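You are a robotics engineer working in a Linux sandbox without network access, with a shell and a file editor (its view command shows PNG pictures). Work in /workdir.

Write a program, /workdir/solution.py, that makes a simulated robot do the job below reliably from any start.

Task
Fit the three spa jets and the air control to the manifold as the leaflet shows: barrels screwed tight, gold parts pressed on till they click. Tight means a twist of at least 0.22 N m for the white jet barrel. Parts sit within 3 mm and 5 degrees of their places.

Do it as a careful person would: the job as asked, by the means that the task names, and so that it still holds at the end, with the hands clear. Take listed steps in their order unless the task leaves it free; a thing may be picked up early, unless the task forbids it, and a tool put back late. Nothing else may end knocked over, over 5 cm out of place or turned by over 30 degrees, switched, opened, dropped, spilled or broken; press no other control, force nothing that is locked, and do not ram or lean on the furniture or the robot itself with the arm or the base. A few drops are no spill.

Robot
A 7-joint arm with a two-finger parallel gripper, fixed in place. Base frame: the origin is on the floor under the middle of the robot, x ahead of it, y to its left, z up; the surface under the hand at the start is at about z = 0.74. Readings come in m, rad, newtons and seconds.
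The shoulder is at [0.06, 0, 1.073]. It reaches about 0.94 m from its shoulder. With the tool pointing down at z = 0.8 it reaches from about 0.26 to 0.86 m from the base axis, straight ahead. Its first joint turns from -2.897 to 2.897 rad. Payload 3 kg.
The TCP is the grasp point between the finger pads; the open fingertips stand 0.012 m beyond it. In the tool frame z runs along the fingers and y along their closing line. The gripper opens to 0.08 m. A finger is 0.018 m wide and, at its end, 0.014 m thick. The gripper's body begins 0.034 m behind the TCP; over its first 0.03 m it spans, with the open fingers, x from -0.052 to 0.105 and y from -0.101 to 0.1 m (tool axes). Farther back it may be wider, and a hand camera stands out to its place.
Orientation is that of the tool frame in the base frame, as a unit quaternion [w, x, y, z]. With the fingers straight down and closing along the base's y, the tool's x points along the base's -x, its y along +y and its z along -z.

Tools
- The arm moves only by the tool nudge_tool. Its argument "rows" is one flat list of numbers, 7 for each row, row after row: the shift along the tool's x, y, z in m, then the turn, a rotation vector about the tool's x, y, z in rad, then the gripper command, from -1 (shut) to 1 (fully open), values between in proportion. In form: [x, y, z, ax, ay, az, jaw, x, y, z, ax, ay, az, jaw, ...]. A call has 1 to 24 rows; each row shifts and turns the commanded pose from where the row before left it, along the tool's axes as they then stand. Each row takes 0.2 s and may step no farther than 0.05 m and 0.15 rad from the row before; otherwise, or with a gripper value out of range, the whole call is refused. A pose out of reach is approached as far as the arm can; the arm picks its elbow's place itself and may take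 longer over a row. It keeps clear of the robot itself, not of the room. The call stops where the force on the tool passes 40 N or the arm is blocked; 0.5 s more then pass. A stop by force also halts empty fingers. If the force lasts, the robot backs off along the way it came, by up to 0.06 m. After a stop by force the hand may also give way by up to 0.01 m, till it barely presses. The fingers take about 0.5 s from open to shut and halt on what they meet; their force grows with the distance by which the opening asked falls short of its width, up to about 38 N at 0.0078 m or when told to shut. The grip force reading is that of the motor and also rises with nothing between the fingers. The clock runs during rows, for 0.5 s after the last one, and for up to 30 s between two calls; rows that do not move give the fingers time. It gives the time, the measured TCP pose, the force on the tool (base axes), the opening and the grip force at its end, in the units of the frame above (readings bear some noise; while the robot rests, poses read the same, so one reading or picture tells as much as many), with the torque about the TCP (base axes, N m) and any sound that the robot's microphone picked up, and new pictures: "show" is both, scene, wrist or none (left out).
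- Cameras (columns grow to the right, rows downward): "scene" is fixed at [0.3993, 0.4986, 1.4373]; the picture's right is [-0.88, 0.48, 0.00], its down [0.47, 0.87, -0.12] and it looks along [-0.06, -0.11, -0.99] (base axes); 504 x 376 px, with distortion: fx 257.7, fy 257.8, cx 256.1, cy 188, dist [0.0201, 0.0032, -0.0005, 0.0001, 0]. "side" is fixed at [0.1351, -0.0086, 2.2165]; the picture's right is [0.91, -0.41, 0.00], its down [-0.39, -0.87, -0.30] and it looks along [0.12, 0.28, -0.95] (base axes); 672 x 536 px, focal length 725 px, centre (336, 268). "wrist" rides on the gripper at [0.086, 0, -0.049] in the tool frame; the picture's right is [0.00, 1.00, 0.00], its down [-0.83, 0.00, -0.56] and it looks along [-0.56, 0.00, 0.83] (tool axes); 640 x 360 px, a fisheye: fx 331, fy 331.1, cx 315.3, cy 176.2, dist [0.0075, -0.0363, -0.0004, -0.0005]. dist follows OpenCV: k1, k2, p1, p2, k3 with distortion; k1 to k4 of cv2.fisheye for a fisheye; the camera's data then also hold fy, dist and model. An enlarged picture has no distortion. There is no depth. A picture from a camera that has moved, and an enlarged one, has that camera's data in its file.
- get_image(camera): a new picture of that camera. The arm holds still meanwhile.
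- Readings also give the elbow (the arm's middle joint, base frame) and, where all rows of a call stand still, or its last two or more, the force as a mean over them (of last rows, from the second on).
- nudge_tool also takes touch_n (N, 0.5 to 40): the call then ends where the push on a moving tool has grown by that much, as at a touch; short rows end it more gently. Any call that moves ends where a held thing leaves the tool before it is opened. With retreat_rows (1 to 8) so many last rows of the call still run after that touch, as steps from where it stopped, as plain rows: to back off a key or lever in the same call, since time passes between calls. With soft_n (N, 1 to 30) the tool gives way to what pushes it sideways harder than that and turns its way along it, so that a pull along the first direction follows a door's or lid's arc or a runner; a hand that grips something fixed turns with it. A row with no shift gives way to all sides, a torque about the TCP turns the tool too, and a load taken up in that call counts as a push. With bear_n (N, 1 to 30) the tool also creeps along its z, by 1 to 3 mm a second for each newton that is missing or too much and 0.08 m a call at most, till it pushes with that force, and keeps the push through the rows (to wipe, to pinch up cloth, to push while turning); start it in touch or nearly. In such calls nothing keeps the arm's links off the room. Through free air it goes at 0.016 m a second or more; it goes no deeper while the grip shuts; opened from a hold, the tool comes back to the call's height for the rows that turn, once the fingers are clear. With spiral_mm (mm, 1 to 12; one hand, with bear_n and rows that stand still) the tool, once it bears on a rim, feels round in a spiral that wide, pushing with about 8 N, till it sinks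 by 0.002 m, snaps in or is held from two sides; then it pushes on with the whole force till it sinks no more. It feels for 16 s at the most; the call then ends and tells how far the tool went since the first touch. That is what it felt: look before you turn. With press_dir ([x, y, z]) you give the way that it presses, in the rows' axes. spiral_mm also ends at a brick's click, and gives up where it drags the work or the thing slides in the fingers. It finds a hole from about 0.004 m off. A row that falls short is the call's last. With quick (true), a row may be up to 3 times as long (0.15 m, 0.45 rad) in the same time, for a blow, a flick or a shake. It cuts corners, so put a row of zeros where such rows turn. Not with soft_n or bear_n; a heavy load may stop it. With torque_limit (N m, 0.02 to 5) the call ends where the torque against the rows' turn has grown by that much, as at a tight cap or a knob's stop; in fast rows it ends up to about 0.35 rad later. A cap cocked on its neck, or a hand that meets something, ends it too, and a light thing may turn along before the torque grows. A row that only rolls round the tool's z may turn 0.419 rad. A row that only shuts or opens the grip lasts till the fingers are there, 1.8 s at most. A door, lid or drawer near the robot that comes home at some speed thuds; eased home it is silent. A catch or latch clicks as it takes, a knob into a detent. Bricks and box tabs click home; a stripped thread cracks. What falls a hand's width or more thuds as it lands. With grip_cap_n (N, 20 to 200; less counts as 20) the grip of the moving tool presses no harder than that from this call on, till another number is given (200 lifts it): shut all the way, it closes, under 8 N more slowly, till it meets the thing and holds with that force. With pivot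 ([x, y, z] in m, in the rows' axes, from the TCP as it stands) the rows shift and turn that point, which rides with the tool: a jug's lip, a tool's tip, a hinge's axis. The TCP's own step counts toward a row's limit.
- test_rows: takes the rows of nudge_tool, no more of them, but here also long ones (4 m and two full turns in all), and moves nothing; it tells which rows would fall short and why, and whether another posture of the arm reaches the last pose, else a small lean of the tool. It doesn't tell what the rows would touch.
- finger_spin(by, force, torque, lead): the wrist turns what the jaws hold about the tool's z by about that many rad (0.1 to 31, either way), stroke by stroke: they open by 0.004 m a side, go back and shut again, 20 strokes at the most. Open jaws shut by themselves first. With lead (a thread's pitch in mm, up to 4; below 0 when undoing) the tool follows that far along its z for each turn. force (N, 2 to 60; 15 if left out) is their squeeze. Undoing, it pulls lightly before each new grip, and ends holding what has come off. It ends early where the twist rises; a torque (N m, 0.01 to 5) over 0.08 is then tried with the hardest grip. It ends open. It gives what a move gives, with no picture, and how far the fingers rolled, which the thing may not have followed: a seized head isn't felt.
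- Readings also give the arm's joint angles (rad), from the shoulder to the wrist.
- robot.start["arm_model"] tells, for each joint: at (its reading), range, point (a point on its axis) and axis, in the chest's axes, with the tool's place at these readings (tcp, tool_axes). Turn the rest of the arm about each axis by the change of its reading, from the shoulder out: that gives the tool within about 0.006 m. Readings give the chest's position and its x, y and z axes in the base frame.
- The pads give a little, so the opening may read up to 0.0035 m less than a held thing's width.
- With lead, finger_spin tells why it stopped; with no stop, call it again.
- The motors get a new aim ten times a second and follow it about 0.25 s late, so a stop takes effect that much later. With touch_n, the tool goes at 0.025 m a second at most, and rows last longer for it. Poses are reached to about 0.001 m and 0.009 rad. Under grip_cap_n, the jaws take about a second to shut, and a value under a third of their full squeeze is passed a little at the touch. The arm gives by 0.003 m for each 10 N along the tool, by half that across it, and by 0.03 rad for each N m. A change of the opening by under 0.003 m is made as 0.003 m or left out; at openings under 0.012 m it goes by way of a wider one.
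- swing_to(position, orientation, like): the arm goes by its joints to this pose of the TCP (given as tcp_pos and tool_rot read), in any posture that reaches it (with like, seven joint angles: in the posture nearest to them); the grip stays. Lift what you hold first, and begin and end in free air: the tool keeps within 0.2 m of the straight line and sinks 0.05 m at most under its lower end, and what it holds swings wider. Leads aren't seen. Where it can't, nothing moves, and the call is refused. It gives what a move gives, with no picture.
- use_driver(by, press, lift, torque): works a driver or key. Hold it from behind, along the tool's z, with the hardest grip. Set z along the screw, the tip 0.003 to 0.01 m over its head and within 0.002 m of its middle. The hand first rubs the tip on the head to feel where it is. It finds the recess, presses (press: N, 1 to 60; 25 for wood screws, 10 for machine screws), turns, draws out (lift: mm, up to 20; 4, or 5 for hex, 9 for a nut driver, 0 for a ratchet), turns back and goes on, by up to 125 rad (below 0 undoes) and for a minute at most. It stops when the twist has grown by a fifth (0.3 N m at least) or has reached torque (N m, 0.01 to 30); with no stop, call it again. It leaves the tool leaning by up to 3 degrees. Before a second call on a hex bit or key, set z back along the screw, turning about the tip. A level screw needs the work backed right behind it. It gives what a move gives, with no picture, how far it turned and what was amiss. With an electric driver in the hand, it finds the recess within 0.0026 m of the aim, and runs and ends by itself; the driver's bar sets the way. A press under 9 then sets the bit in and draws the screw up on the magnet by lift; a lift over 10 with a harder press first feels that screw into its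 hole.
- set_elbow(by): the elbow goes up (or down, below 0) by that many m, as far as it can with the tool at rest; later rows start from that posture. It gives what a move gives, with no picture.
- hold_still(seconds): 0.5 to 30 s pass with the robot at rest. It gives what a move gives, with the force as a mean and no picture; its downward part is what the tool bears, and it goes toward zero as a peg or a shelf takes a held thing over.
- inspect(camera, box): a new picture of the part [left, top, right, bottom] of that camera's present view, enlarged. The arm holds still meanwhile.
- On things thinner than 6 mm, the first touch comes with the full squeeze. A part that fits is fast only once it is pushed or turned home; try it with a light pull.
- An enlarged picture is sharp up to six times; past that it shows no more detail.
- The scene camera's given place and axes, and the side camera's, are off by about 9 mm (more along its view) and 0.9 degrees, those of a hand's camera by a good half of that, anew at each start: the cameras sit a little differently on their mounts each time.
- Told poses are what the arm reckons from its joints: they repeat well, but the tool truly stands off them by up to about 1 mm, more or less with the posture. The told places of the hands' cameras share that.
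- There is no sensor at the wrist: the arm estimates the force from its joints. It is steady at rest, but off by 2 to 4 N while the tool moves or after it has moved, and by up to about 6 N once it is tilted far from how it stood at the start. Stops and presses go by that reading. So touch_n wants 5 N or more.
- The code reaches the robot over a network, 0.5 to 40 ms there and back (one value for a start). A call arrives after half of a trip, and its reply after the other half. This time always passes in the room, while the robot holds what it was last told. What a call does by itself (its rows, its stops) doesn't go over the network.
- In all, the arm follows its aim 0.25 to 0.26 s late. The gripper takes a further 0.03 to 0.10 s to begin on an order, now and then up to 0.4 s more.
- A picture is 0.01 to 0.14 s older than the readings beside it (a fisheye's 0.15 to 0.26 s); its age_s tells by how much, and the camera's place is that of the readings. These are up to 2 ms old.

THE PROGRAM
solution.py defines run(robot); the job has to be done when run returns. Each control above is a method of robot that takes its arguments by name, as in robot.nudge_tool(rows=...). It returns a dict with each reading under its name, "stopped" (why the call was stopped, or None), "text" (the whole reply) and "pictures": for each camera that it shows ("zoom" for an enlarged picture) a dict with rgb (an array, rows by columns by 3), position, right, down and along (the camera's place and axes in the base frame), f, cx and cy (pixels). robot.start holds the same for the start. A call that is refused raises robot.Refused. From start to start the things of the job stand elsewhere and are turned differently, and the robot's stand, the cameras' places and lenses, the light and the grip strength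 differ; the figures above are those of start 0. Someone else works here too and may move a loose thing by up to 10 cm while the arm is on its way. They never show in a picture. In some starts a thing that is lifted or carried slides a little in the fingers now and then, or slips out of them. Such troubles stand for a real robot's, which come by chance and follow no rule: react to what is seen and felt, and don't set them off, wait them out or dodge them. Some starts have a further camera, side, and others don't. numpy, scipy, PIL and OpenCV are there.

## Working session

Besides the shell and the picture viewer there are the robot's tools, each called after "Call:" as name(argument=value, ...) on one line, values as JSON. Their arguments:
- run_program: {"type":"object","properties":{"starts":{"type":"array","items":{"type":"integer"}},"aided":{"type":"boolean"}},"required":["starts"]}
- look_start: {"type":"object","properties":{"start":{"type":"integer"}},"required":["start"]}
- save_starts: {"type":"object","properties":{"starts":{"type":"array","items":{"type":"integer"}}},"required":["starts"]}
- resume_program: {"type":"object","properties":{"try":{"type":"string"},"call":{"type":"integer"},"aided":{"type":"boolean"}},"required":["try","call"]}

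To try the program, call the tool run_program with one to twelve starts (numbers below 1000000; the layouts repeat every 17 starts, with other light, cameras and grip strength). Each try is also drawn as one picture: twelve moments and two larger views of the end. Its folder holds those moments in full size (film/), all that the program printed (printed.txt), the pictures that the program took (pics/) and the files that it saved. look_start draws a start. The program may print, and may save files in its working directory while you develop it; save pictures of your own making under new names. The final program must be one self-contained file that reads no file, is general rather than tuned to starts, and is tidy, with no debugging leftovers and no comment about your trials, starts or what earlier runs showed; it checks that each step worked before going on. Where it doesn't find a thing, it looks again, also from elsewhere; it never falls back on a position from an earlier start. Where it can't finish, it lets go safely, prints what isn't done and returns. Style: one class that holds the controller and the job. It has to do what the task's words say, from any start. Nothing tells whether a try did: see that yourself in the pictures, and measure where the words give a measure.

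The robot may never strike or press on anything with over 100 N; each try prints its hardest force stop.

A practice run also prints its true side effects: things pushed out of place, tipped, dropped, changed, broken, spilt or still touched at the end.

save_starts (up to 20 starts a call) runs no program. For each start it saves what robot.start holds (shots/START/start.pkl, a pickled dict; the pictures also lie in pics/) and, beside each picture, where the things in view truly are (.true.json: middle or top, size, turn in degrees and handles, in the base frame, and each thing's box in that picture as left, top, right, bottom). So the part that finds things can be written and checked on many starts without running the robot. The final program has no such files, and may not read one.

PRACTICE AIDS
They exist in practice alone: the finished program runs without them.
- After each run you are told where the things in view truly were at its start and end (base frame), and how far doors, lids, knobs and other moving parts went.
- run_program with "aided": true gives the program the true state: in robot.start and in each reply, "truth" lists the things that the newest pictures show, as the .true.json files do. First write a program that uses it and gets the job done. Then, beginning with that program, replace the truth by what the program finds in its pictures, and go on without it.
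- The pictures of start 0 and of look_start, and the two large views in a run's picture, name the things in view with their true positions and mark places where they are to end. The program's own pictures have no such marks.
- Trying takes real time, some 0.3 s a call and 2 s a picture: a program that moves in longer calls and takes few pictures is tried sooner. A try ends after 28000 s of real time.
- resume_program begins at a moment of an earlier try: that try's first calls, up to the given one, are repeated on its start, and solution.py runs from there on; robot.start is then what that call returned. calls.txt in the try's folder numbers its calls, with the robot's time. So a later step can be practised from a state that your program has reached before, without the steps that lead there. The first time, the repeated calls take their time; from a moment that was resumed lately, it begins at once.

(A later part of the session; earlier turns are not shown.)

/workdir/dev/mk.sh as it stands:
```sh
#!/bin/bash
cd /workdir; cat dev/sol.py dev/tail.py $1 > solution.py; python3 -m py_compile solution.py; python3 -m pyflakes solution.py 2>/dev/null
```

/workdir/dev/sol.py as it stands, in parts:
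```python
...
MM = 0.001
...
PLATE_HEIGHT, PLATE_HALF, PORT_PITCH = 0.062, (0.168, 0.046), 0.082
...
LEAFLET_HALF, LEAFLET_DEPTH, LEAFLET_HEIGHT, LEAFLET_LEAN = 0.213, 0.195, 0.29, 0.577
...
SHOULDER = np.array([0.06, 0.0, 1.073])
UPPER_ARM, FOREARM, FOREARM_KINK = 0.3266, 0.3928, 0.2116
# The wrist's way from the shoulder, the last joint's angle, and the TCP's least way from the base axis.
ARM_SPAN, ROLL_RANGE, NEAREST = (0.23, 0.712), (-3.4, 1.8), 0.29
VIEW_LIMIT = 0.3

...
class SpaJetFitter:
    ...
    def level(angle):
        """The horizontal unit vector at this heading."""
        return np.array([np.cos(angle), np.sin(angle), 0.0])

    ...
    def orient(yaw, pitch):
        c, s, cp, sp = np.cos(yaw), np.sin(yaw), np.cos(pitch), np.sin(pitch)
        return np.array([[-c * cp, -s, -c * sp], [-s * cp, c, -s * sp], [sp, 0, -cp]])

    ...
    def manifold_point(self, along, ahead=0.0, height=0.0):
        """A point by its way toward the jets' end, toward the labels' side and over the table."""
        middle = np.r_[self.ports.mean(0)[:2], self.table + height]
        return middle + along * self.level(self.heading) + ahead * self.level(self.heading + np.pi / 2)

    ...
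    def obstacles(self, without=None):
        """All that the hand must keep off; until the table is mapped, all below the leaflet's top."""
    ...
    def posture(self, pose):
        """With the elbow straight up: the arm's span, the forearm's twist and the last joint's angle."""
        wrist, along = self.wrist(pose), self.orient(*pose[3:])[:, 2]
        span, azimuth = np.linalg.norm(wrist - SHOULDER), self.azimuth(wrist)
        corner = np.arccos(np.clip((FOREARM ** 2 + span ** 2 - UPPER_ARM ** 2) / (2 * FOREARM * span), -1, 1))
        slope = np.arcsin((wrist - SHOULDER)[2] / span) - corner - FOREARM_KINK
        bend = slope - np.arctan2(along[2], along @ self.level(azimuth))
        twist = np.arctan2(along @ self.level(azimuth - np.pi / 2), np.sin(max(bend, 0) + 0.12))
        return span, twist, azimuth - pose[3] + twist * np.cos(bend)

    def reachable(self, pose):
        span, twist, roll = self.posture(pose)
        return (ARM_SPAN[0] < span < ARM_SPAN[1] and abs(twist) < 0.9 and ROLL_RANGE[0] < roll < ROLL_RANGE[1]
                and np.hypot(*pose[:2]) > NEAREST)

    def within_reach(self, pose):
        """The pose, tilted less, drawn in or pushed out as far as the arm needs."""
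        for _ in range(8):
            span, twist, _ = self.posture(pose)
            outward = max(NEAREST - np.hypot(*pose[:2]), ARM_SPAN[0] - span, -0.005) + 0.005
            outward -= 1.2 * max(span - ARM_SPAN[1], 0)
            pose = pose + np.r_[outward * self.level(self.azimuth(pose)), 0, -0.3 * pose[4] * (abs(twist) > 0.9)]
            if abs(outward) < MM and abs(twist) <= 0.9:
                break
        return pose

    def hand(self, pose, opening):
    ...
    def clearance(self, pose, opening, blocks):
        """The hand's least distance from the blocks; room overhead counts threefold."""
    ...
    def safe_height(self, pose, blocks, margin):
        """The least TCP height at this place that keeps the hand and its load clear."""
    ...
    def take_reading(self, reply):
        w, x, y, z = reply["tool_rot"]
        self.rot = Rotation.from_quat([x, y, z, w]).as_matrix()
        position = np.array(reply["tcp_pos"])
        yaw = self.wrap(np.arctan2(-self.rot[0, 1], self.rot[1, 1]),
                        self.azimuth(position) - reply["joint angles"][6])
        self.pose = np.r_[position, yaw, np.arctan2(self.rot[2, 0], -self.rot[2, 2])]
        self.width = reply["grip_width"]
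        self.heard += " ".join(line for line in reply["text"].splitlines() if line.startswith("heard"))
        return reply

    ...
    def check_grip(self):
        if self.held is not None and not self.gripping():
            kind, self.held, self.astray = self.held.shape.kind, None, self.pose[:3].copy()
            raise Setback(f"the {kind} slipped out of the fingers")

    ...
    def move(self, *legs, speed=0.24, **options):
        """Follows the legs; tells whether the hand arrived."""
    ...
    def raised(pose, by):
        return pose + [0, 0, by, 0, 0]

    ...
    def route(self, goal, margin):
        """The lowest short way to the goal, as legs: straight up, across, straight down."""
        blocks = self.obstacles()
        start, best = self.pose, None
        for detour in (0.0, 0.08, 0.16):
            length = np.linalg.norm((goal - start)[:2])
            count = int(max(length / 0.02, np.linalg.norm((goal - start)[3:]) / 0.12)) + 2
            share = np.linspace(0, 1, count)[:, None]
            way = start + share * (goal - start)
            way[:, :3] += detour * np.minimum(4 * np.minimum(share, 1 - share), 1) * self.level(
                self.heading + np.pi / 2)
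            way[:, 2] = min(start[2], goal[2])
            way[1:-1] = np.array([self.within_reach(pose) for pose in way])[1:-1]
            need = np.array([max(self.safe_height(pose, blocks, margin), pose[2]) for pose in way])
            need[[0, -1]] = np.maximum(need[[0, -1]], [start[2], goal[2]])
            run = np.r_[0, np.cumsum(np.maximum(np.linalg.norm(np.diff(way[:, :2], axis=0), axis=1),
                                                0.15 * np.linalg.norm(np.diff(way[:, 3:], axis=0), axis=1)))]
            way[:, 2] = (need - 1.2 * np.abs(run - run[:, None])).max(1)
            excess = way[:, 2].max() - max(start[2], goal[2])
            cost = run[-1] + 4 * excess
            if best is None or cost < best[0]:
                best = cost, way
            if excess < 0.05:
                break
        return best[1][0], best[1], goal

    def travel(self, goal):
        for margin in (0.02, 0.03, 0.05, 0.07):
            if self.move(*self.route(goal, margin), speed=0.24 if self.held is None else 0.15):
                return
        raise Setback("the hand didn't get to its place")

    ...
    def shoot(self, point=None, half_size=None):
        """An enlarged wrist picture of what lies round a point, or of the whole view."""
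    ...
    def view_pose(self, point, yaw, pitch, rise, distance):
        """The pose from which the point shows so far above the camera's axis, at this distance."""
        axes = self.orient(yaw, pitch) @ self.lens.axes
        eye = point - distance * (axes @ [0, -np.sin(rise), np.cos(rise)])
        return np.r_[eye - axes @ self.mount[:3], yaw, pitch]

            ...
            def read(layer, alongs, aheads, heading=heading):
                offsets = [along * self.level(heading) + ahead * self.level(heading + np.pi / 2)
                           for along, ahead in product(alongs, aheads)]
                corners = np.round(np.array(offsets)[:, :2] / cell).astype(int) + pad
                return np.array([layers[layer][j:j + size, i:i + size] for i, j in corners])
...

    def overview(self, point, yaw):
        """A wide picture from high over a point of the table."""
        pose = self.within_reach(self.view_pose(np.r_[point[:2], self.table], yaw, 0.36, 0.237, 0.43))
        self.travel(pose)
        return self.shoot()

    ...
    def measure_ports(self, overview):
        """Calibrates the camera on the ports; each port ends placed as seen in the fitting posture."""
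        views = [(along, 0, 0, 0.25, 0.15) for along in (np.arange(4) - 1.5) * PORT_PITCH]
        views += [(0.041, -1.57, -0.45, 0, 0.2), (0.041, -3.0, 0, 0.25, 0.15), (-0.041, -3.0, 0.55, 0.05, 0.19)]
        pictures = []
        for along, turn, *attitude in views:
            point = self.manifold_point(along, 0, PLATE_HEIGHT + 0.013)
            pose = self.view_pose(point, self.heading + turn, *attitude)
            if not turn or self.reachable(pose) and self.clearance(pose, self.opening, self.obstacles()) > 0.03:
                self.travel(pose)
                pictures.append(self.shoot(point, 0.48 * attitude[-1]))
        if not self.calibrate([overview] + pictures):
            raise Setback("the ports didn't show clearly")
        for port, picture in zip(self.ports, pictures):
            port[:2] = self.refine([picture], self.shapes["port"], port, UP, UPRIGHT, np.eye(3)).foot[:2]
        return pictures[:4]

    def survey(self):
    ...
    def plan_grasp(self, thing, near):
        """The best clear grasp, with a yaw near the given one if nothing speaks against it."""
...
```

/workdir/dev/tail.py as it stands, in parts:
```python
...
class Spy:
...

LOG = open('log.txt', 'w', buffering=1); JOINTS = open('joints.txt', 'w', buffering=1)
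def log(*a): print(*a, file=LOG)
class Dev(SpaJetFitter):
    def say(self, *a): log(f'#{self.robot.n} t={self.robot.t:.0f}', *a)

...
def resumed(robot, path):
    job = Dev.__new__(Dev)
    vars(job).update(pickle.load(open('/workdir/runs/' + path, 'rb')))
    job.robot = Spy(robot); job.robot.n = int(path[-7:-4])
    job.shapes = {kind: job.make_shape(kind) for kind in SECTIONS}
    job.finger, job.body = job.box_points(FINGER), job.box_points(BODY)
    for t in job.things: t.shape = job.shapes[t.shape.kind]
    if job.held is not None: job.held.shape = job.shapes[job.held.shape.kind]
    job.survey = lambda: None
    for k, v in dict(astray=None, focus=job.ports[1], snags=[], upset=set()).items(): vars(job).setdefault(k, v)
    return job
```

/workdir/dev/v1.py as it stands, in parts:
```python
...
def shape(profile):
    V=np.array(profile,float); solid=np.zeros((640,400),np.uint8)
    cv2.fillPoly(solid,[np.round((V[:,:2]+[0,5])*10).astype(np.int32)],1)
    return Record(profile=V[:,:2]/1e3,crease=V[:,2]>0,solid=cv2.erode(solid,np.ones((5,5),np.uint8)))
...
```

```bash
cd /workdir && python3 - <<'EOF'
p='dev/sol.py'; s=open(p).read()
def rep(a,b,n=1):
    global s
    assert s.count(a)==n,(a,s.count(a))
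    s=s.replace(a,b)
rep('''# The wrist's way from the shoulder, the last joint's angle, and the TCP's least way from the base axis.
ARM_SPAN, ROLL_RANGE, NEAREST = (0.23, 0.712), (-3.4, 1.8), 0.29
''','''# Limits for the wrist's way from the shoulder, the forearm's twist, the last joint and the TCP's way from the base.
ARM_SPAN, TWIST_LIMIT, ROLL_RANGE, NEAREST = (0.23, 0.712), 1.15, (-3.4, 1.8), 0.29
''')
rep("np.sin(max(bend, 0) + 0.12))","np.sin(max(bend, 0) + 0.06))")
rep('''        return (ARM_SPAN[0] < span < ARM_SPAN[1] and abs(twist) < 0.9 and ROLL_RANGE[0] < roll < ROLL_RANGE[1]
                and np.hypot(*pose[:2]) > NEAREST)
''','''        return (ARM_SPAN[0] < span < ARM_SPAN[1] and abs(twist) < TWIST_LIMIT
                and ROLL_RANGE[0] < roll < ROLL_RANGE[1] and np.hypot(*pose[:2]) > NEAREST)
''')
rep('''            pose = pose + np.r_[outward * self.level(self.azimuth(pose)), 0, -0.3 * pose[4] * (abs(twist) > 0.9)]
            if abs(outward) < MM and abs(twist) <= 0.9:
                break
        return pose
''','''            twisted = abs(twist) > TWIST_LIMIT
            if abs(outward) < MM and not twisted:
                break
            pose = pose + np.r_[outward * self.level(self.azimuth(pose)), 0, -0.25 * pose[4] * twisted]
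        return pose
''')
rep('''        self.width = reply["grip_width"]
''','''        self.width = reply["grip_width"]
        self.wound_up = abs(reply["joint angles"][2]) > 1.9 or "out of reach" in reply["text"]
''')
a=s.index('            way[:, 2] = min(start[2], goal[2])'); b=s.index('            excess = way[:, 2].max()')
s=s[:a]+'''            way[:, 2] = min(start[2], goal[2])
            for _ in range(2):
                way[1:-1] = np.array([self.within_reach(pose) for pose in way])[1:-1]
                need = np.array([max(self.safe_height(pose, blocks, margin), pose[2]) for pose in way])
                need[[0, -1]] = np.maximum(need[[0, -1]], [start[2], goal[2]])
                steps = np.diff(way, axis=0)
                run = np.r_[0, np.cumsum(np.maximum(np.hypot(*steps.T[:2]), 0.15 * np.hypot(*steps.T[3:])))]
                way[:, 2] = (need - 1.2 * np.abs(run - run[:, None])).max(1)
                if all(map(self.reachable, way[1:-1])):
                    break
'''+s[b:]
rep('''        for margin in (0.02, 0.03, 0.05, 0.07):
            if self.move(''','''        for margin in (0.02, 0.03, 0.05, 0.07):
            if self.wound_up:
                self.unwind()
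            if self.move(''')
rep('''    def travel(self, goal):
''','''    def unwind(self):
        """Lifts the hand over everything and swings the arm back into its plain posture, elbow up."""
        height = self.table + LEAFLET_HEIGHT + 0.07
        self.move(self.raised(self.pose, max(height - self.pose[2], 0)))
        azimuth = self.azimuth(self.pose)
        roll = np.clip(azimuth - self.pose[3], -2.5, 1.0)
        position = np.r_[(SHOULDER + 0.48 * self.level(azimuth))[:2], height]
        orientation = np.roll(Rotation.from_matrix(self.orient(azimuth - roll, 0)).as_quat(), 1)
        self.take_reading(self.robot.swing_to(position=position.tolist(), orientation=orientation.tolist(),
                                              like=[float(azimuth), -0.2, 0, 2.25, 0, 1.1, float(roll)]))
        self.aim = self.pose[:3], self.rot
        self.check_grip()

    def travel(self, goal):
''')
rep('''        for along, turn, *attitude in views:
            point = self.manifold_point(along, 0, PLATE_HEIGHT + 0.013)
            pose = self.view_pose(point, self.heading + turn, *attitude)
            if not turn or self.reachable(pose) and self.clearance(pose, self.opening, self.obstacles()) > 0.03:
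                self.travel(pose)
                pictures.append(self.shoot(point, 0.48 * attitude[-1]))
''','''        for along, turn, pitch, rise, distance in views:
            point = self.manifold_point(along, 0, PLATE_HEIGHT + 0.013)
            for share in (1, 0.7, 0.4, 0):
                pose = self.view_pose(point, self.heading + turn, share * pitch, rise, distance)
                if not turn or self.reachable(pose) and self.clearance(pose, self.opening, self.obstacles()) > 0.03:
                    self.travel(pose)
                    pictures.append(self.shoot(point, 0.48 * distance))
                    break
''')
open(p,'w').write(s)
p='dev/tail.py'; s=open(p).read()
rep('''    def overview(self, point, yaw):
''','''    def unwind(self):
        self.say('UNWIND', np.array(self.robot.last['joint angles']))
        super().unwind()

    def overview(self, point, yaw):
''')
rep("dict(astray=None,","dict(wound_up=False, astray=None,")
open(p,'w').write(s)
EOF
cat > dev/x.py <<'EOF'
def run(robot):
    job = Dev(Spy(robot))
    job.survey()
    np.set_printoptions(precision=2)
    J = np.array([eval(l[l.index('] [') + 2:l.rindex('] [') + 1]) for l in open('joints.txt')])
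    job.say('joints', J.min(0), J.max(0), 'mount', job.mount[:3] * 1e3, 'table', job.table * 1e3)
    for t in job.things:
        g = job.plan_grasp(t, job.heading)
        if g is None or abs(g.pose[4]) > 0.3: job.say('grasp', t.shape.kind, t.foot, None if g is None else g.pose[3:])
EOF
dev/mk.sh dev/x.py
```

```text
(no output)
```

Call:
run_program(starts=[7,10,11,14])

```text
start 7: the program ran to its end; ended at 36 s after 21 calls; force stops 0; side effects: none; picture: runs/031_start7/film.png
truly, at the start (base frame, m): black gasket middle [0.575, -0.127, 0.76], turned -132.0 degrees; blue nozzle middle [0.36, -0.135, 0.754], turned 26.0 degrees; silver ball spout middle [0.259, -0.361, 0.756], turned -19.0 degrees; black gasket middle [0.635, -0.181, 0.76], turned -132.0 degrees; blue nozzle middle [0.505, -0.069, 0.754], turned -51.0 degrees; silver ball spout middle [0.451, -0.366, 0.756], turned -70.0 degrees; black gasket middle [0.694, -0.234, 0.76], turned -132.0 degrees; blue nozzle middle [0.538, -0.319, 0.754], turned 121.0 degrees; silver ball spout middle [0.35, -0.447, 0.756], turned 88.0 degrees; red air spool middle [0.079, -0.555, 0.76], turned -169.0 degrees; white jet barrel middle [0.411, -0.181, 0.763], turned 72.0 degrees; gold face ring middle [0.048, -0.486, 0.752], turned -146.0 degrees; white jet barrel middle [0.665, -0.039, 0.763], turned 10.0 degrees; gold face ring middle [0.176, -0.327, 0.752], turned 135.0 degrees; white jet barrel middle [0.849, -0.152, 0.763], turned 100.0 degrees; gold face ring middle [0.146, -0.698, 0.752], turned -162.0 degrees
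truly, at the end (base frame, m): black gasket middle [0.575, -0.127, 0.76], turned -132.0 degrees; blue nozzle middle [0.36, -0.135, 0.754], turned 26.0 degrees; silver ball spout middle [0.259, -0.361, 0.756], turned -19.0 degrees; black gasket middle [0.635, -0.181, 0.76], turned -132.0 degrees; blue nozzle middle [0.505, -0.069, 0.754], turned -51.0 degrees; silver ball spout middle [0.451, -0.366, 0.756], turned -70.0 degrees; black gasket middle [0.694, -0.234, 0.76], turned -132.0 degrees; blue nozzle middle [0.538, -0.319, 0.754], turned 121.0 degrees; silver ball spout middle [0.35, -0.447, 0.756], turned 88.0 degrees; red air spool middle [0.079, -0.555, 0.76], turned -169.0 degrees; white jet barrel middle [0.411, -0.181, 0.763], turned 72.0 degrees; gold face ring middle [0.048, -0.486, 0.752], turned -146.0 degrees; white jet barrel middle [0.665, -0.039, 0.763], turned 10.0 degrees; gold face ring middle [0.176, -0.327, 0.752], turned 135.0 degrees; white jet barrel middle [0.849, -0.152, 0.763], turned 100.0 degrees; gold face ring middle [0.146, -0.698, 0.752], turned -162.0 degrees

start 10: the program ran to its end; ended at 36 s after 21 calls; force stops 0; side effects: none; picture: runs/031_start10/film.png
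truly, at the start (base frame, m): black gasket middle [0.46, -0.041, 0.76], turned -131.0 degrees; blue nozzle middle [0.544, 0.038, 0.754], turned -44.0 degrees; silver ball spout middle [0.3, -0.213, 0.756], turned -35.0 degrees; black gasket middle [0.52, -0.093, 0.76], turned -131.0 degrees; blue nozzle middle [0.535, 0.099, 0.754], turned 178.0 degrees; silver ball spout middle [0.096, -0.38, 0.756], turned 57.0 degrees; black gasket middle [0.58, -0.146, 0.76], turned -131.0 degrees; blue nozzle middle [0.688, -0.085, 0.754], turned 93.0 degrees; silver ball spout middle [-0.031, -0.633, 0.756], turned 171.0 degrees; red air spool middle [0.189, -0.614, 0.76], turned 161.0 degrees; white jet barrel middle [0.792, -0.001, 0.763], turned -7.0 degrees; gold face ring middle [0.188, -0.452, 0.752], turned -6.0 degrees; white jet barrel middle [0.397, -0.158, 0.763], turned 98.0 degrees; gold face ring middle [0.326, -0.628, 0.752], turned -128.0 degrees; white jet barrel middle [0.639, 0.072, 0.763], turned 75.0 degrees; gold face ring middle [0.088, -0.698, 0.752], turned -12.0 degrees
truly, at the end (base frame, m): black gasket middle [0.46, -0.041, 0.76], turned -131.0 degrees; blue nozzle middle [0.544, 0.038, 0.754], turned -44.0 degrees; silver ball spout middle [0.3, -0.213, 0.756], turned -35.0 degrees; black gasket middle [0.52, -0.093, 0.76], turned -131.0 degrees; blue nozzle middle [0.535, 0.099, 0.754], turned 178.0 degrees; silver ball spout middle [0.096, -0.38, 0.756], turned 57.0 degrees; black gasket middle [0.58, -0.146, 0.76], turned -131.0 degrees; blue nozzle middle [0.688, -0.085, 0.754], turned 93.0 degrees; silver ball spout middle [-0.031, -0.633, 0.756], turned 171.0 degrees; red air spool middle [0.189, -0.614, 0.76], turned 161.0 degrees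; white jet barrel middle [0.792, -0.001, 0.763], turned -7.0 degrees; gold face ring middle [0.188, -0.452, 0.752], turned -6.0 degrees; white jet barrel middle [0.397, -0.158, 0.763], turned 98.0 degrees; gold face ring middle [0.326, -0.628, 0.752], turned -128.0 degrees; white jet barrel middle [0.639, 0.072, 0.763], turned 75.0 degrees; gold face ring middle [0.088, -0.698, 0.752], turned -12.0 degrees

start 11: the program ran to its end; ended at 36 s after 21 calls; force stops 0; side effects: none; picture: runs/031_start11/film.png
truly, at the start (base frame, m): black gasket middle [0.474, 0.391, 0.76], turned -91.0 degrees; blue nozzle middle [0.449, 0.214, 0.754], turned -150.0 degrees; silver ball spout middle [0.692, -0.02, 0.756], turned 76.0 degrees; black gasket middle [0.554, 0.389, 0.76], turned -91.0 degrees; blue nozzle middle [0.728, 0.3, 0.754], turned -131.0 degrees; silver ball spout middle [0.606, -0.233, 0.756], turned -100.0 degrees; black gasket middle [0.634, 0.387, 0.76], turned -91.0 degrees; blue nozzle middle [0.586, 0.47, 0.754], turned -112.0 degrees; silver ball spout middle [0.516, -0.023, 0.756], turned -161.0 degrees; red air spool middle [0.576, -0.428, 0.76], turned 108.0 degrees; white jet barrel middle [0.806, 0.324, 0.763], turned 121.0 degrees; gold face ring middle [0.493, -0.238, 0.752], turned 10.0 degrees; white jet barrel middle [0.532, 0.621, 0.763], turned -149.0 degrees; gold face ring middle [0.434, 0.133, 0.752], turned -16.0 degrees; white jet barrel middle [0.469, 0.473, 0.763], turned 134.0 degrees; gold face ring middle [0.704, 0.086, 0.752], turned -166.0 degrees
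truly, at the end (base frame, m): black gasket middle [0.474, 0.391, 0.76], turned -91.0 degrees; blue nozzle middle [0.449, 0.214, 0.754], turned -150.0 degrees; silver ball spout middle [0.692, -0.02, 0.756], turned 76.0 degrees; black gasket middle [0.554, 0.389, 0.76], turned -91.0 degrees; blue nozzle middle [0.728, 0.3, 0.754], turned -131.0 degrees; silver ball spout middle [0.606, -0.233, 0.756], turned -100.0 degrees; black gasket middle [0.634, 0.387, 0.76], turned -91.0 degrees; blue nozzle middle [0.586, 0.47, 0.754], turned -112.0 degrees; silver ball spout middle [0.516, -0.023, 0.756], turned -161.0 degrees; red air spool middle [0.576, -0.428, 0.76], turned 108.0 degrees; white jet barrel middle [0.806, 0.324, 0.763], turned 121.0 degrees; gold face ring middle [0.493, -0.238, 0.752], turned 10.0 degrees; white jet barrel middle [0.532, 0.621, 0.763], turned -149.0 degrees; gold face ring middle [0.434, 0.133, 0.752], turned -16.0 degrees; white jet barrel middle [0.469, 0.473, 0.763], turned 134.0 degrees; gold face ring middle [0.704, 0.086, 0.752], turned -166.0 degrees

start 14: the program crashed; ended at 35 s after 19 calls; force stops 0; side effects: none; picture: runs/031_start14/film.png
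truly, at the start (base frame, m): black gasket middle [0.17, 0.46, 0.76], turned -45.0 degrees; blue nozzle middle [0.151, 0.542, 0.754], turned 99.0 degrees; silver ball spout middle [0.661, 0.249, 0.756], turned -169.0 degrees; black gasket middle [0.226, 0.516, 0.76], turned -45.0 degrees; blue nozzle middle [0.197, 0.678, 0.754], turned -174.0 degrees; silver ball spout middle [0.392, 0.269, 0.756], turned -162.0 degrees; black gasket middle [0.283, 0.573, 0.76], turned -45.0 degrees; blue nozzle middle [0.167, 0.623, 0.754], turned -76.0 degrees; silver ball spout middle [0.536, 0.019, 0.756], turned 74.0 degrees; red air spool middle [0.661, 0.031, 0.76], turned -131.0 degrees; white jet barrel middle [0.294, 0.33, 0.763], turned -71.0 degrees; gold face ring middle [0.724, 0.3, 0.752], turned 105.0 degrees; white jet barrel middle [0.182, 0.344, 0.763], turned 147.0 degrees; gold face ring middle [0.396, 0.157, 0.752], turned -169.0 degrees; white jet barrel middle [0.412, 0.479, 0.763], turned 75.0 degrees; gold face ring middle [0.524, 0.45, 0.752], turned -54.0 degrees
truly, at the end (base frame, m): black gasket middle [0.17, 0.46, 0.76], turned -45.0 degrees; blue nozzle middle [0.151, 0.542, 0.754], turned 99.0 degrees; silver ball spout middle [0.661, 0.249, 0.756], turned -169.0 degrees; black gasket middle [0.226, 0.516, 0.76], turned -45.0 degrees; blue nozzle middle [0.197, 0.678, 0.754], turned -174.0 degrees; silver ball spout middle [0.392, 0.269, 0.756], turned -162.0 degrees; black gasket middle [0.283, 0.573, 0.76], turned -45.0 degrees; blue nozzle middle [0.167, 0.623, 0.754], turned -76.0 degrees; silver ball spout middle [0.536, 0.019, 0.756], turned 74.0 degrees; red air spool middle [0.661, 0.031, 0.76], turned -131.0 degrees; white jet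 barrel middle [0.294, 0.33, 0.763], turned -71.0 degrees; gold face ring middle [0.724, 0.3, 0.752], turned 105.0 degrees; white jet barrel middle [0.182, 0.344, 0.763], turned 147.0 degrees; gold face ring middle [0.396, 0.157, 0.752], turned -169.0 degrees; white jet barrel middle [0.412, 0.479, 0.763], turned 75.0 degrees; gold face ring middle [0.524, 0.45, 0.752], turned -54.0 degrees
Traceback (most recent call last):
  File "solution.py", line 1683, in run
    job.survey()
    ~~~~~~~~~~^^
  File "solution.py", line 1611, in survey
    super().survey()
    ~~~~~~~~~~~~~~^^
  File "solution.py", line 1008, in survey
    close_ups = self.measure_ports(pictures[0])
  File "solution.py", line 991, in measure_ports
    self.travel(pose)
    ~~~~~~~~~~~^^^^^^
  File "solution.py", line 459, in travel
    self.unwind()
    ~~~~~~~~~~~^^
  File "solution.py", line 1644, in unwind
    self.say('UNWIND', np.array(self.robot.last['joint angles']))
                                ~~~~~~~~~~~~~~~^^^^^^^^^^^^^^^^
KeyError: 'joint angles'
```

```bash
cd /workdir && for d in runs/031*; do echo $d; cut -c1-250 $d/log.txt; done
```

```text
runs/031_start10
#21 t=36 survey ports [[298.0, -402.1, 801.9], [472.2, -228.2, 801.9]] n 19 [('nozzle', 0.34), ('barrel', 0.3), ('spout', 0.47)] leaflet True
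#21 t=36 joints [-0.55 -0.75 -1.27  1.38 -0.72  0.18 -1.9 ] [ 0.61  0.45 -0.16  2.89  0.65  1.58  1.42] mount [  0.09 -37.35 -93.86] table 739.929011971328
runs/031_start11
#21 t=36 up spout s=0.49 d [-0.6  1.  -0. ] ax [-0. -0.] 
#21 t=36 survey ports [[595.6, -23.3, 802.9], [595.9, 223.4, 802.9]] n 17 [('spout', 0.54), ('spout', 0.49)] leaflet True
#21 t=36 joints [-0.06 -0.27 -0.22  0.86 -0.45  0.22 -1.55] [0.72 0.77 0.33 2.57 0.67 1.82 1.54] mount [   5.5   -43.76 -100.96] table 740.9437961435606
runs/031_start14
runs/031_start7
#21 t=36 survey ports [[298.4, -401.8, 801.9], [472.5, -228.0, 801.9]] n 17 [] leaflet True
#21 t=36 joints [-0.92 -0.26 -0.84  1.48 -0.62  0.14 -1.83] [0.17 0.37 0.   2.94 0.57 1.56 1.39] mount [ -2.06 -47.7  -86.94] table 739.8731242143415
```

```bash
cd /workdir && cat runs/031_start14/joints.txt; tail -5 runs/031_start10/joints.txt;  tail -5 runs/031_start7/joints.txt; tail -5 runs/031_start11/joints.txt
```

```text
1 nudge_tool [0.397, 0.045, 1.088] [0.17, -0.68, -0.03, 2.66, -0.02, 1.16, 0.15] [-0.071, -0.024, 1.371]
2 nudge_tool [0.375, 0.43, 1.094] [0.74, -0.0, 0.31, 2.02, -0.36, 1.25, -1.15] [0.1, 0.071, 1.389]
4 nudge_tool [0.093, 0.648, 1.095] [1.21, 0.54, 0.55, 1.3, -0.49, 1.66, -0.65] [0.098, 0.223, 1.309]
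6 nudge_tool [0.599, 0.193, 1.093] [0.41, -0.01, 0.02, 2.07, -0.4, 0.97, -1.77] [0.132, 0.033, 1.39]
8 nudge_tool [0.489, 0.293, 0.907] [0.55, 0.17, 0.05, 2.33, -0.01, 0.65, -1.8] [0.172, 0.073, 1.371]
10 nudge_tool [0.428, 0.348, 0.908] [0.64, 0.13, 0.12, 2.37, -0.02, 0.64, -1.64] [0.154, 0.081, 1.375]
12 nudge_tool [0.367, 0.402, 0.908] [0.73, 0.14, 0.19, 2.37, -0.04, 0.64, -1.46] [0.142, 0.094, 1.375]
14 nudge_tool [0.306, 0.457, 0.908] [0.82, 0.17, 0.26, 2.33, -0.07, 0.65, -1.28] [0.136, 0.111, 1.371]
16 nudge_tool [0.343, 0.324, 0.909] [0.76, -0.05, 0.28, 2.82, 0.82, -0.1, -0.63] [0.089, 0.06, 1.393]
18 nudge_tool [0.423, 0.361, 0.908] [-1.19, -0.38, 1.99, 2.33, 0.53, 0.73, 1.0] [0.076, 0.164, 1.355]
12 nudge_tool [0.438, -0.266, 0.908] [0.55, 0.06, -1.16, 2.52, 0.11, 0.6, -1.49] [0.145, -0.036, 1.386]
14 nudge_tool [0.495, -0.206, 0.908] [0.61, 0.15, -1.03, 2.45, 0.22, 0.63, -1.4] [0.173, -0.008, 1.379]
16 nudge_tool [0.368, -0.25, 0.92] [-0.26, -0.25, -0.56, 2.89, -0.65, 0.18, 0.56] [0.039, -0.04, 1.396]
18 nudge_tool [0.391, -0.318, 0.908] [-0.29, 0.02, -0.48, 2.53, 0.02, 0.59, 1.42] [0.126, -0.059, 1.387]
20 nudge_tool [0.326, -0.389, 0.919] [-0.55, 0.19, -0.58, 2.28, 0.65, 1.1, 0.64] [0.144, -0.105, 1.371]
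12 nudge_tool [0.431, -0.259, 0.908] [0.04, 0.0, -0.65, 2.55, -0.0, 0.59, -1.45] [0.128, -0.047, 1.389]
14 nudge_tool [0.485, -0.198, 0.908] [0.12, 0.05, -0.55, 2.5, 0.04, 0.6, -1.31] [0.151, -0.033, 1.385]
16 nudge_tool [0.362, -0.245, 0.918] [-0.52, -0.25, -0.24, 2.94, -0.31, 0.14, 0.27] [0.05, -0.016, 1.399]
18 nudge_tool [0.389, -0.315, 0.908] [-0.7, 0.01, -0.06, 2.55, 0.01, 0.58, 1.39] [0.121, -0.059, 1.388]
20 nudge_tool [0.326, -0.387, 0.919] [-0.92, 0.16, -0.2, 2.28, 0.57, 1.08, 0.66] [0.126, -0.114, 1.372]
12 nudge_tool [0.6, 0.184, 0.908] [0.19, 0.29, 0.14, 2.14, -0.06, 0.71, -1.24] [0.224, 0.043, 1.352]
14 nudge_tool [0.597, 0.266, 0.909] [0.29, 0.36, 0.18, 2.03, -0.09, 0.76, -1.09] [0.237, 0.068, 1.339]
16 nudge_tool [0.54, 0.148, 0.918] [0.42, 0.05, -0.14, 2.57, -0.3, 0.22, 0.53] [0.154, 0.029, 1.385]
18 nudge_tool [0.61, 0.115, 0.908] [0.42, 0.27, -0.22, 2.18, 0.09, 0.7, 1.54] [0.216, 0.05, 1.356]
20 nudge_tool [0.615, 0.02, 0.92] [0.03, 0.32, -0.14, 2.06, 0.67, 1.04, 0.86] [0.237, -0.006, 1.347]
```

```bash
cd /workdir && python3 - <<'EOF'
p='dev/sol.py'; s=open(p).read()
def rep(a,b,n=1):
    global s
    assert s.count(a)==n,(a,s.count(a))
    s=s.replace(a,b)
rep('''# Limits for the wrist's way from the shoulder, the forearm's twist, the last joint and the TCP's way from the base.
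ARM_SPAN, TWIST_LIMIT, ROLL_RANGE, NEAREST = (0.23, 0.712), 1.15, (-3.4, 1.8), 0.29
''','''# Limits for the wrist's way from the shoulder, the last joint's angle and the TCP's way from the base axis.
ARM_SPAN, ROLL_RANGE, NEAREST = (0.23, 0.712), (-3.4, 1.8), 0.29
''')
rep('''        """With the elbow straight up: the arm's span, the forearm's twist and the last joint's angle."""''',
'''        """With the elbow up: the arm's span, the last joint's angle, and whether the tilt would wind the arm up."""''')
rep('''        twist = np.arctan2(along @ self.level(azimuth - np.pi / 2), np.sin(max(bend, 0) + 0.06))
        return span, twist, azimuth - pose[3] + twist * np.cos(bend)
''','''        twist = np.arctan2(along @ self.level(azimuth - np.pi / 2), np.sin(max(bend, 0.2)))
        return span, azimuth - pose[3] + twist * np.cos(bend), abs(pose[4]) > 0.13 and (bend < 0.2 or abs(twist) > 1.05)
''')
rep('''        span, twist, roll = self.posture(pose)
        return (ARM_SPAN[0] < span < ARM_SPAN[1] and abs(twist) < TWIST_LIMIT
                and ROLL_RANGE[0] < roll < ROLL_RANGE[1] and np.hypot(*pose[:2]) > NEAREST)
''','''        span, roll, twisted = self.posture(pose)
        return (ARM_SPAN[0] < span < ARM_SPAN[1] and ROLL_RANGE[0] < roll < ROLL_RANGE[1] and not twisted
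                and np.hypot(*pose[:2]) > NEAREST)
''')
rep("span, twist, _ = self.posture(pose)","span, _, twisted = self.posture(pose)")
rep('''            twisted = abs(twist) > TWIST_LIMIT
''','')
rep("views += [(0.041, -1.57, -0.45, 0, 0.2), (0.041, -3.0, 0, 0.25, 0.15), (-0.041, -3.0, 0.55, 0.05, 0.19)]",
    "views += [(0.041, -1.57, 0, 0.25, 0.15), (0.041, -3.0, -0.45, 0, 0.2), (-0.041, -3.0, 0.55, 0.05, 0.19)]")
open(p,'w').write(s)
p='dev/tail.py'; s=open(p).read()
rep("self.say('UNWIND', np.array(self.robot.last['joint angles']))","self.say('UNWIND')")
open(p,'w').write(s)
EOF
dev/mk.sh dev/x.py
```

```text
(no output)
```

Call:
run_program(starts=[7,11,14], aided=true)

```text
start 7: the program ran to its end; ended at 35 s after 21 calls; force stops 0; side effects: none; picture: runs/032_start7/film.png
truly, at the start (base frame, m): black gasket middle [0.575, -0.127, 0.76], turned -132.0 degrees; blue nozzle middle [0.36, -0.135, 0.754], turned 26.0 degrees; silver ball spout middle [0.259, -0.361, 0.756], turned -19.0 degrees; black gasket middle [0.635, -0.181, 0.76], turned -132.0 degrees; blue nozzle middle [0.505, -0.069, 0.754], turned -51.0 degrees; silver ball spout middle [0.451, -0.366, 0.756], turned -70.0 degrees; black gasket middle [0.694, -0.234, 0.76], turned -132.0 degrees; blue nozzle middle [0.538, -0.319, 0.754], turned 121.0 degrees; silver ball spout middle [0.35, -0.447, 0.756], turned 88.0 degrees; red air spool middle [0.079, -0.555, 0.76], turned -169.0 degrees; white jet barrel middle [0.411, -0.181, 0.763], turned 72.0 degrees; gold face ring middle [0.048, -0.486, 0.752], turned -146.0 degrees; white jet barrel middle [0.665, -0.039, 0.763], turned 10.0 degrees; gold face ring middle [0.176, -0.327, 0.752], turned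 135.0 degrees; white jet barrel middle [0.849, -0.152, 0.763], turned 100.0 degrees; gold face ring middle [0.146, -0.698, 0.752], turned -162.0 degrees
truly, at the end (base frame, m): black gasket middle [0.575, -0.127, 0.76], turned -132.0 degrees; blue nozzle middle [0.36, -0.135, 0.754], turned 26.0 degrees; silver ball spout middle [0.259, -0.361, 0.756], turned -19.0 degrees; black gasket middle [0.635, -0.181, 0.76], turned -132.0 degrees; blue nozzle middle [0.505, -0.069, 0.754], turned -51.0 degrees; silver ball spout middle [0.451, -0.366, 0.756], turned -70.0 degrees; black gasket middle [0.694, -0.234, 0.76], turned -132.0 degrees; blue nozzle middle [0.538, -0.319, 0.754], turned 121.0 degrees; silver ball spout middle [0.35, -0.447, 0.756], turned 88.0 degrees; red air spool middle [0.079, -0.555, 0.76], turned -169.0 degrees; white jet barrel middle [0.411, -0.181, 0.763], turned 72.0 degrees; gold face ring middle [0.048, -0.486, 0.752], turned -146.0 degrees; white jet barrel middle [0.665, -0.039, 0.763], turned 10.0 degrees; gold face ring middle [0.176, -0.327, 0.752], turned 135.0 degrees; white jet barrel middle [0.849, -0.152, 0.763], turned 100.0 degrees; gold face ring middle [0.146, -0.698, 0.752], turned -162.0 degrees

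start 11: the program ran to its end; ended at 36 s after 21 calls; force stops 0; side effects: none; picture: runs/032_start11/film.png
truly, at the start (base frame, m): black gasket middle [0.474, 0.391, 0.76], turned -91.0 degrees; blue nozzle middle [0.449, 0.214, 0.754], turned -150.0 degrees; silver ball spout middle [0.692, -0.02, 0.756], turned 76.0 degrees; black gasket middle [0.554, 0.389, 0.76], turned -91.0 degrees; blue nozzle middle [0.728, 0.3, 0.754], turned -131.0 degrees; silver ball spout middle [0.606, -0.233, 0.756], turned -100.0 degrees; black gasket middle [0.634, 0.387, 0.76], turned -91.0 degrees; blue nozzle middle [0.586, 0.47, 0.754], turned -112.0 degrees; silver ball spout middle [0.516, -0.023, 0.756], turned -161.0 degrees; red air spool middle [0.576, -0.428, 0.76], turned 108.0 degrees; white jet barrel middle [0.806, 0.324, 0.763], turned 121.0 degrees; gold face ring middle [0.493, -0.238, 0.752], turned 10.0 degrees; white jet barrel middle [0.532, 0.621, 0.763], turned -149.0 degrees; gold face ring middle [0.434, 0.133, 0.752], turned -16.0 degrees; white jet barrel middle [0.469, 0.473, 0.763], turned 134.0 degrees; gold face ring middle [0.704, 0.086, 0.752], turned -166.0 degrees
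truly, at the end (base frame, m): black gasket middle [0.474, 0.391, 0.76], turned -91.0 degrees; blue nozzle middle [0.449, 0.214, 0.754], turned -150.0 degrees; silver ball spout middle [0.692, -0.02, 0.756], turned 76.0 degrees; black gasket middle [0.554, 0.389, 0.76], turned -91.0 degrees; blue nozzle middle [0.728, 0.3, 0.754], turned -131.0 degrees; silver ball spout middle [0.606, -0.233, 0.756], turned -100.0 degrees; black gasket middle [0.634, 0.387, 0.76], turned -91.0 degrees; blue nozzle middle [0.586, 0.47, 0.754], turned -112.0 degrees; silver ball spout middle [0.516, -0.023, 0.756], turned -161.0 degrees; red air spool middle [0.576, -0.428, 0.76], turned 108.0 degrees; white jet barrel middle [0.806, 0.324, 0.763], turned 121.0 degrees; gold face ring middle [0.493, -0.238, 0.752], turned 10.0 degrees; white jet barrel middle [0.532, 0.621, 0.763], turned -149.0 degrees; gold face ring middle [0.434, 0.133, 0.752], turned -16.0 degrees; white jet barrel middle [0.469, 0.473, 0.763], turned 134.0 degrees; gold face ring middle [0.704, 0.086, 0.752], turned -166.0 degrees

start 14: the program ran to its end; ended at 37 s after 21 calls; force stops 0; side effects: none; picture: runs/032_start14/film.png
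truly, at the start (base frame, m): black gasket middle [0.17, 0.46, 0.76], turned -45.0 degrees; blue nozzle middle [0.151, 0.542, 0.754], turned 99.0 degrees; silver ball spout middle [0.661, 0.249, 0.756], turned -169.0 degrees; black gasket middle [0.226, 0.516, 0.76], turned -45.0 degrees; blue nozzle middle [0.197, 0.678, 0.754], turned -174.0 degrees; silver ball spout middle [0.392, 0.269, 0.756], turned -162.0 degrees; black gasket middle [0.283, 0.573, 0.76], turned -45.0 degrees; blue nozzle middle [0.167, 0.623, 0.754], turned -76.0 degrees; silver ball spout middle [0.536, 0.019, 0.756], turned 74.0 degrees; red air spool middle [0.661, 0.031, 0.76], turned -131.0 degrees; white jet barrel middle [0.294, 0.33, 0.763], turned -71.0 degrees; gold face ring middle [0.724, 0.3, 0.752], turned 105.0 degrees; white jet barrel middle [0.182, 0.344, 0.763], turned 147.0 degrees; gold face ring middle [0.396, 0.157, 0.752], turned -169.0 degrees; white jet barrel middle [0.412, 0.479, 0.763], turned 75.0 degrees; gold face ring middle [0.524, 0.45, 0.752], turned -54.0 degrees
truly, at the end (base frame, m): black gasket middle [0.17, 0.46, 0.76], turned -45.0 degrees; blue nozzle middle [0.151, 0.542, 0.754], turned 99.0 degrees; silver ball spout middle [0.661, 0.249, 0.756], turned -169.0 degrees; black gasket middle [0.226, 0.516, 0.76], turned -45.0 degrees; blue nozzle middle [0.197, 0.678, 0.754], turned -174.0 degrees; silver ball spout middle [0.392, 0.269, 0.756], turned -162.0 degrees; black gasket middle [0.283, 0.573, 0.76], turned -45.0 degrees; blue nozzle middle [0.167, 0.623, 0.754], turned -76.0 degrees; silver ball spout middle [0.536, 0.019, 0.756], turned 74.0 degrees; red air spool middle [0.661, 0.031, 0.76], turned -131.0 degrees; white jet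 barrel middle [0.294, 0.33, 0.763], turned -71.0 degrees; gold face ring middle [0.724, 0.3, 0.752], turned 105.0 degrees; white jet barrel middle [0.182, 0.344, 0.763], turned 147.0 degrees; gold face ring middle [0.396, 0.157, 0.752], turned -169.0 degrees; white jet barrel middle [0.412, 0.479, 0.763], turned 75.0 degrees; gold face ring middle [0.524, 0.45, 0.752], turned -54.0 degrees
```

```bash
cd /workdir && for d in runs/032*; do echo $d; cut -c1-250 $d/log.txt; tail -3 $d/joints.txt; done
```

```text
runs/032_start11
#21 t=36 survey ports [[595.6, -23.3, 802.9], [595.7, 223.2, 802.9]] n 17 [('spout', 0.49)] leaflet True
#21 t=36 joints [-0.06 -0.27 -0.31  0.86 -0.45  0.68 -1.56] [0.72 0.77 0.33 2.31 0.72 1.82 1.64] mount [   5.61  -43.87 -100.97] table 740.8973464475616
16 nudge_tool [0.637, 0.15, 0.908] [0.35, 0.36, -0.1, 2.04, 0.05, 0.75, 0.18] [0.238, 0.057, 1.341]
18 nudge_tool [0.599, 0.176, 0.932] [0.6, 0.25, -0.29, 2.14, 0.1, 0.76, 1.64] [0.2, 0.068, 1.36]
20 nudge_tool [0.614, 0.02, 0.921] [0.19, 0.33, -0.31, 2.06, 0.72, 1.08, 0.83] [0.239, 0.009, 1.346]
runs/032_start14
#21 t=37 survey ports [[507.4, 263.2, 801.4], [333.4, 437.0, 801.4]] n 17 [('spout', 0.47)] leaflet True
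#21 t=37 joints [ 0.17 -0.68 -0.21  1.31 -0.5   0.63 -1.8 ] [1.21 0.53 0.55 2.66 0.59 1.66 1.49] mount [  0.4  -43.23 -88.47] table 739.4145720627976
16 nudge_tool [0.416, 0.405, 0.908] [0.82, 0.22, 0.03, 2.25, -0.0, 0.68, 0.01] [0.16, 0.11, 1.364]
18 nudge_tool [0.371, 0.395, 0.932] [0.96, 0.08, -0.06, 2.37, 0.0, 0.69, 1.49] [0.125, 0.084, 1.382]
20 nudge_tool [0.495, 0.298, 0.919] [0.66, 0.31, -0.21, 2.07, 0.59, 1.14, 0.69] [0.207, 0.092, 1.35]
runs/032_start7
#21 t=35 survey ports [[298.5, -401.7, 801.6], [472.6, -228.0, 801.6]] n 17 [] leaflet True
#21 t=35 joints [-0.32 -0.25 -1.    1.48 -0.61  0.59 -1.85] [0.2  0.37 0.   2.56 0.76 1.56 1.62] mount [ -2.1  -47.62 -86.71] table 739.6137767194737
#21 t=35 grasp spout [ 0.26 -0.36  0.74] None
16 nudge_tool [0.434, -0.308, 0.908] [0.04, 0.1, -0.72, 2.45, 0.12, 0.61, -0.04] [0.157, -0.051, 1.381]
18 nudge_tool [0.423, -0.263, 0.932] [0.2, -0.09, -0.83, 2.55, -0.11, 0.66, 1.62] [0.097, -0.055, 1.393]
20 nudge_tool [0.326, -0.386, 0.919] [-0.14, 0.29, -1.0, 2.26, 0.76, 1.2, 0.53] [0.181, -0.088, 1.363]
```

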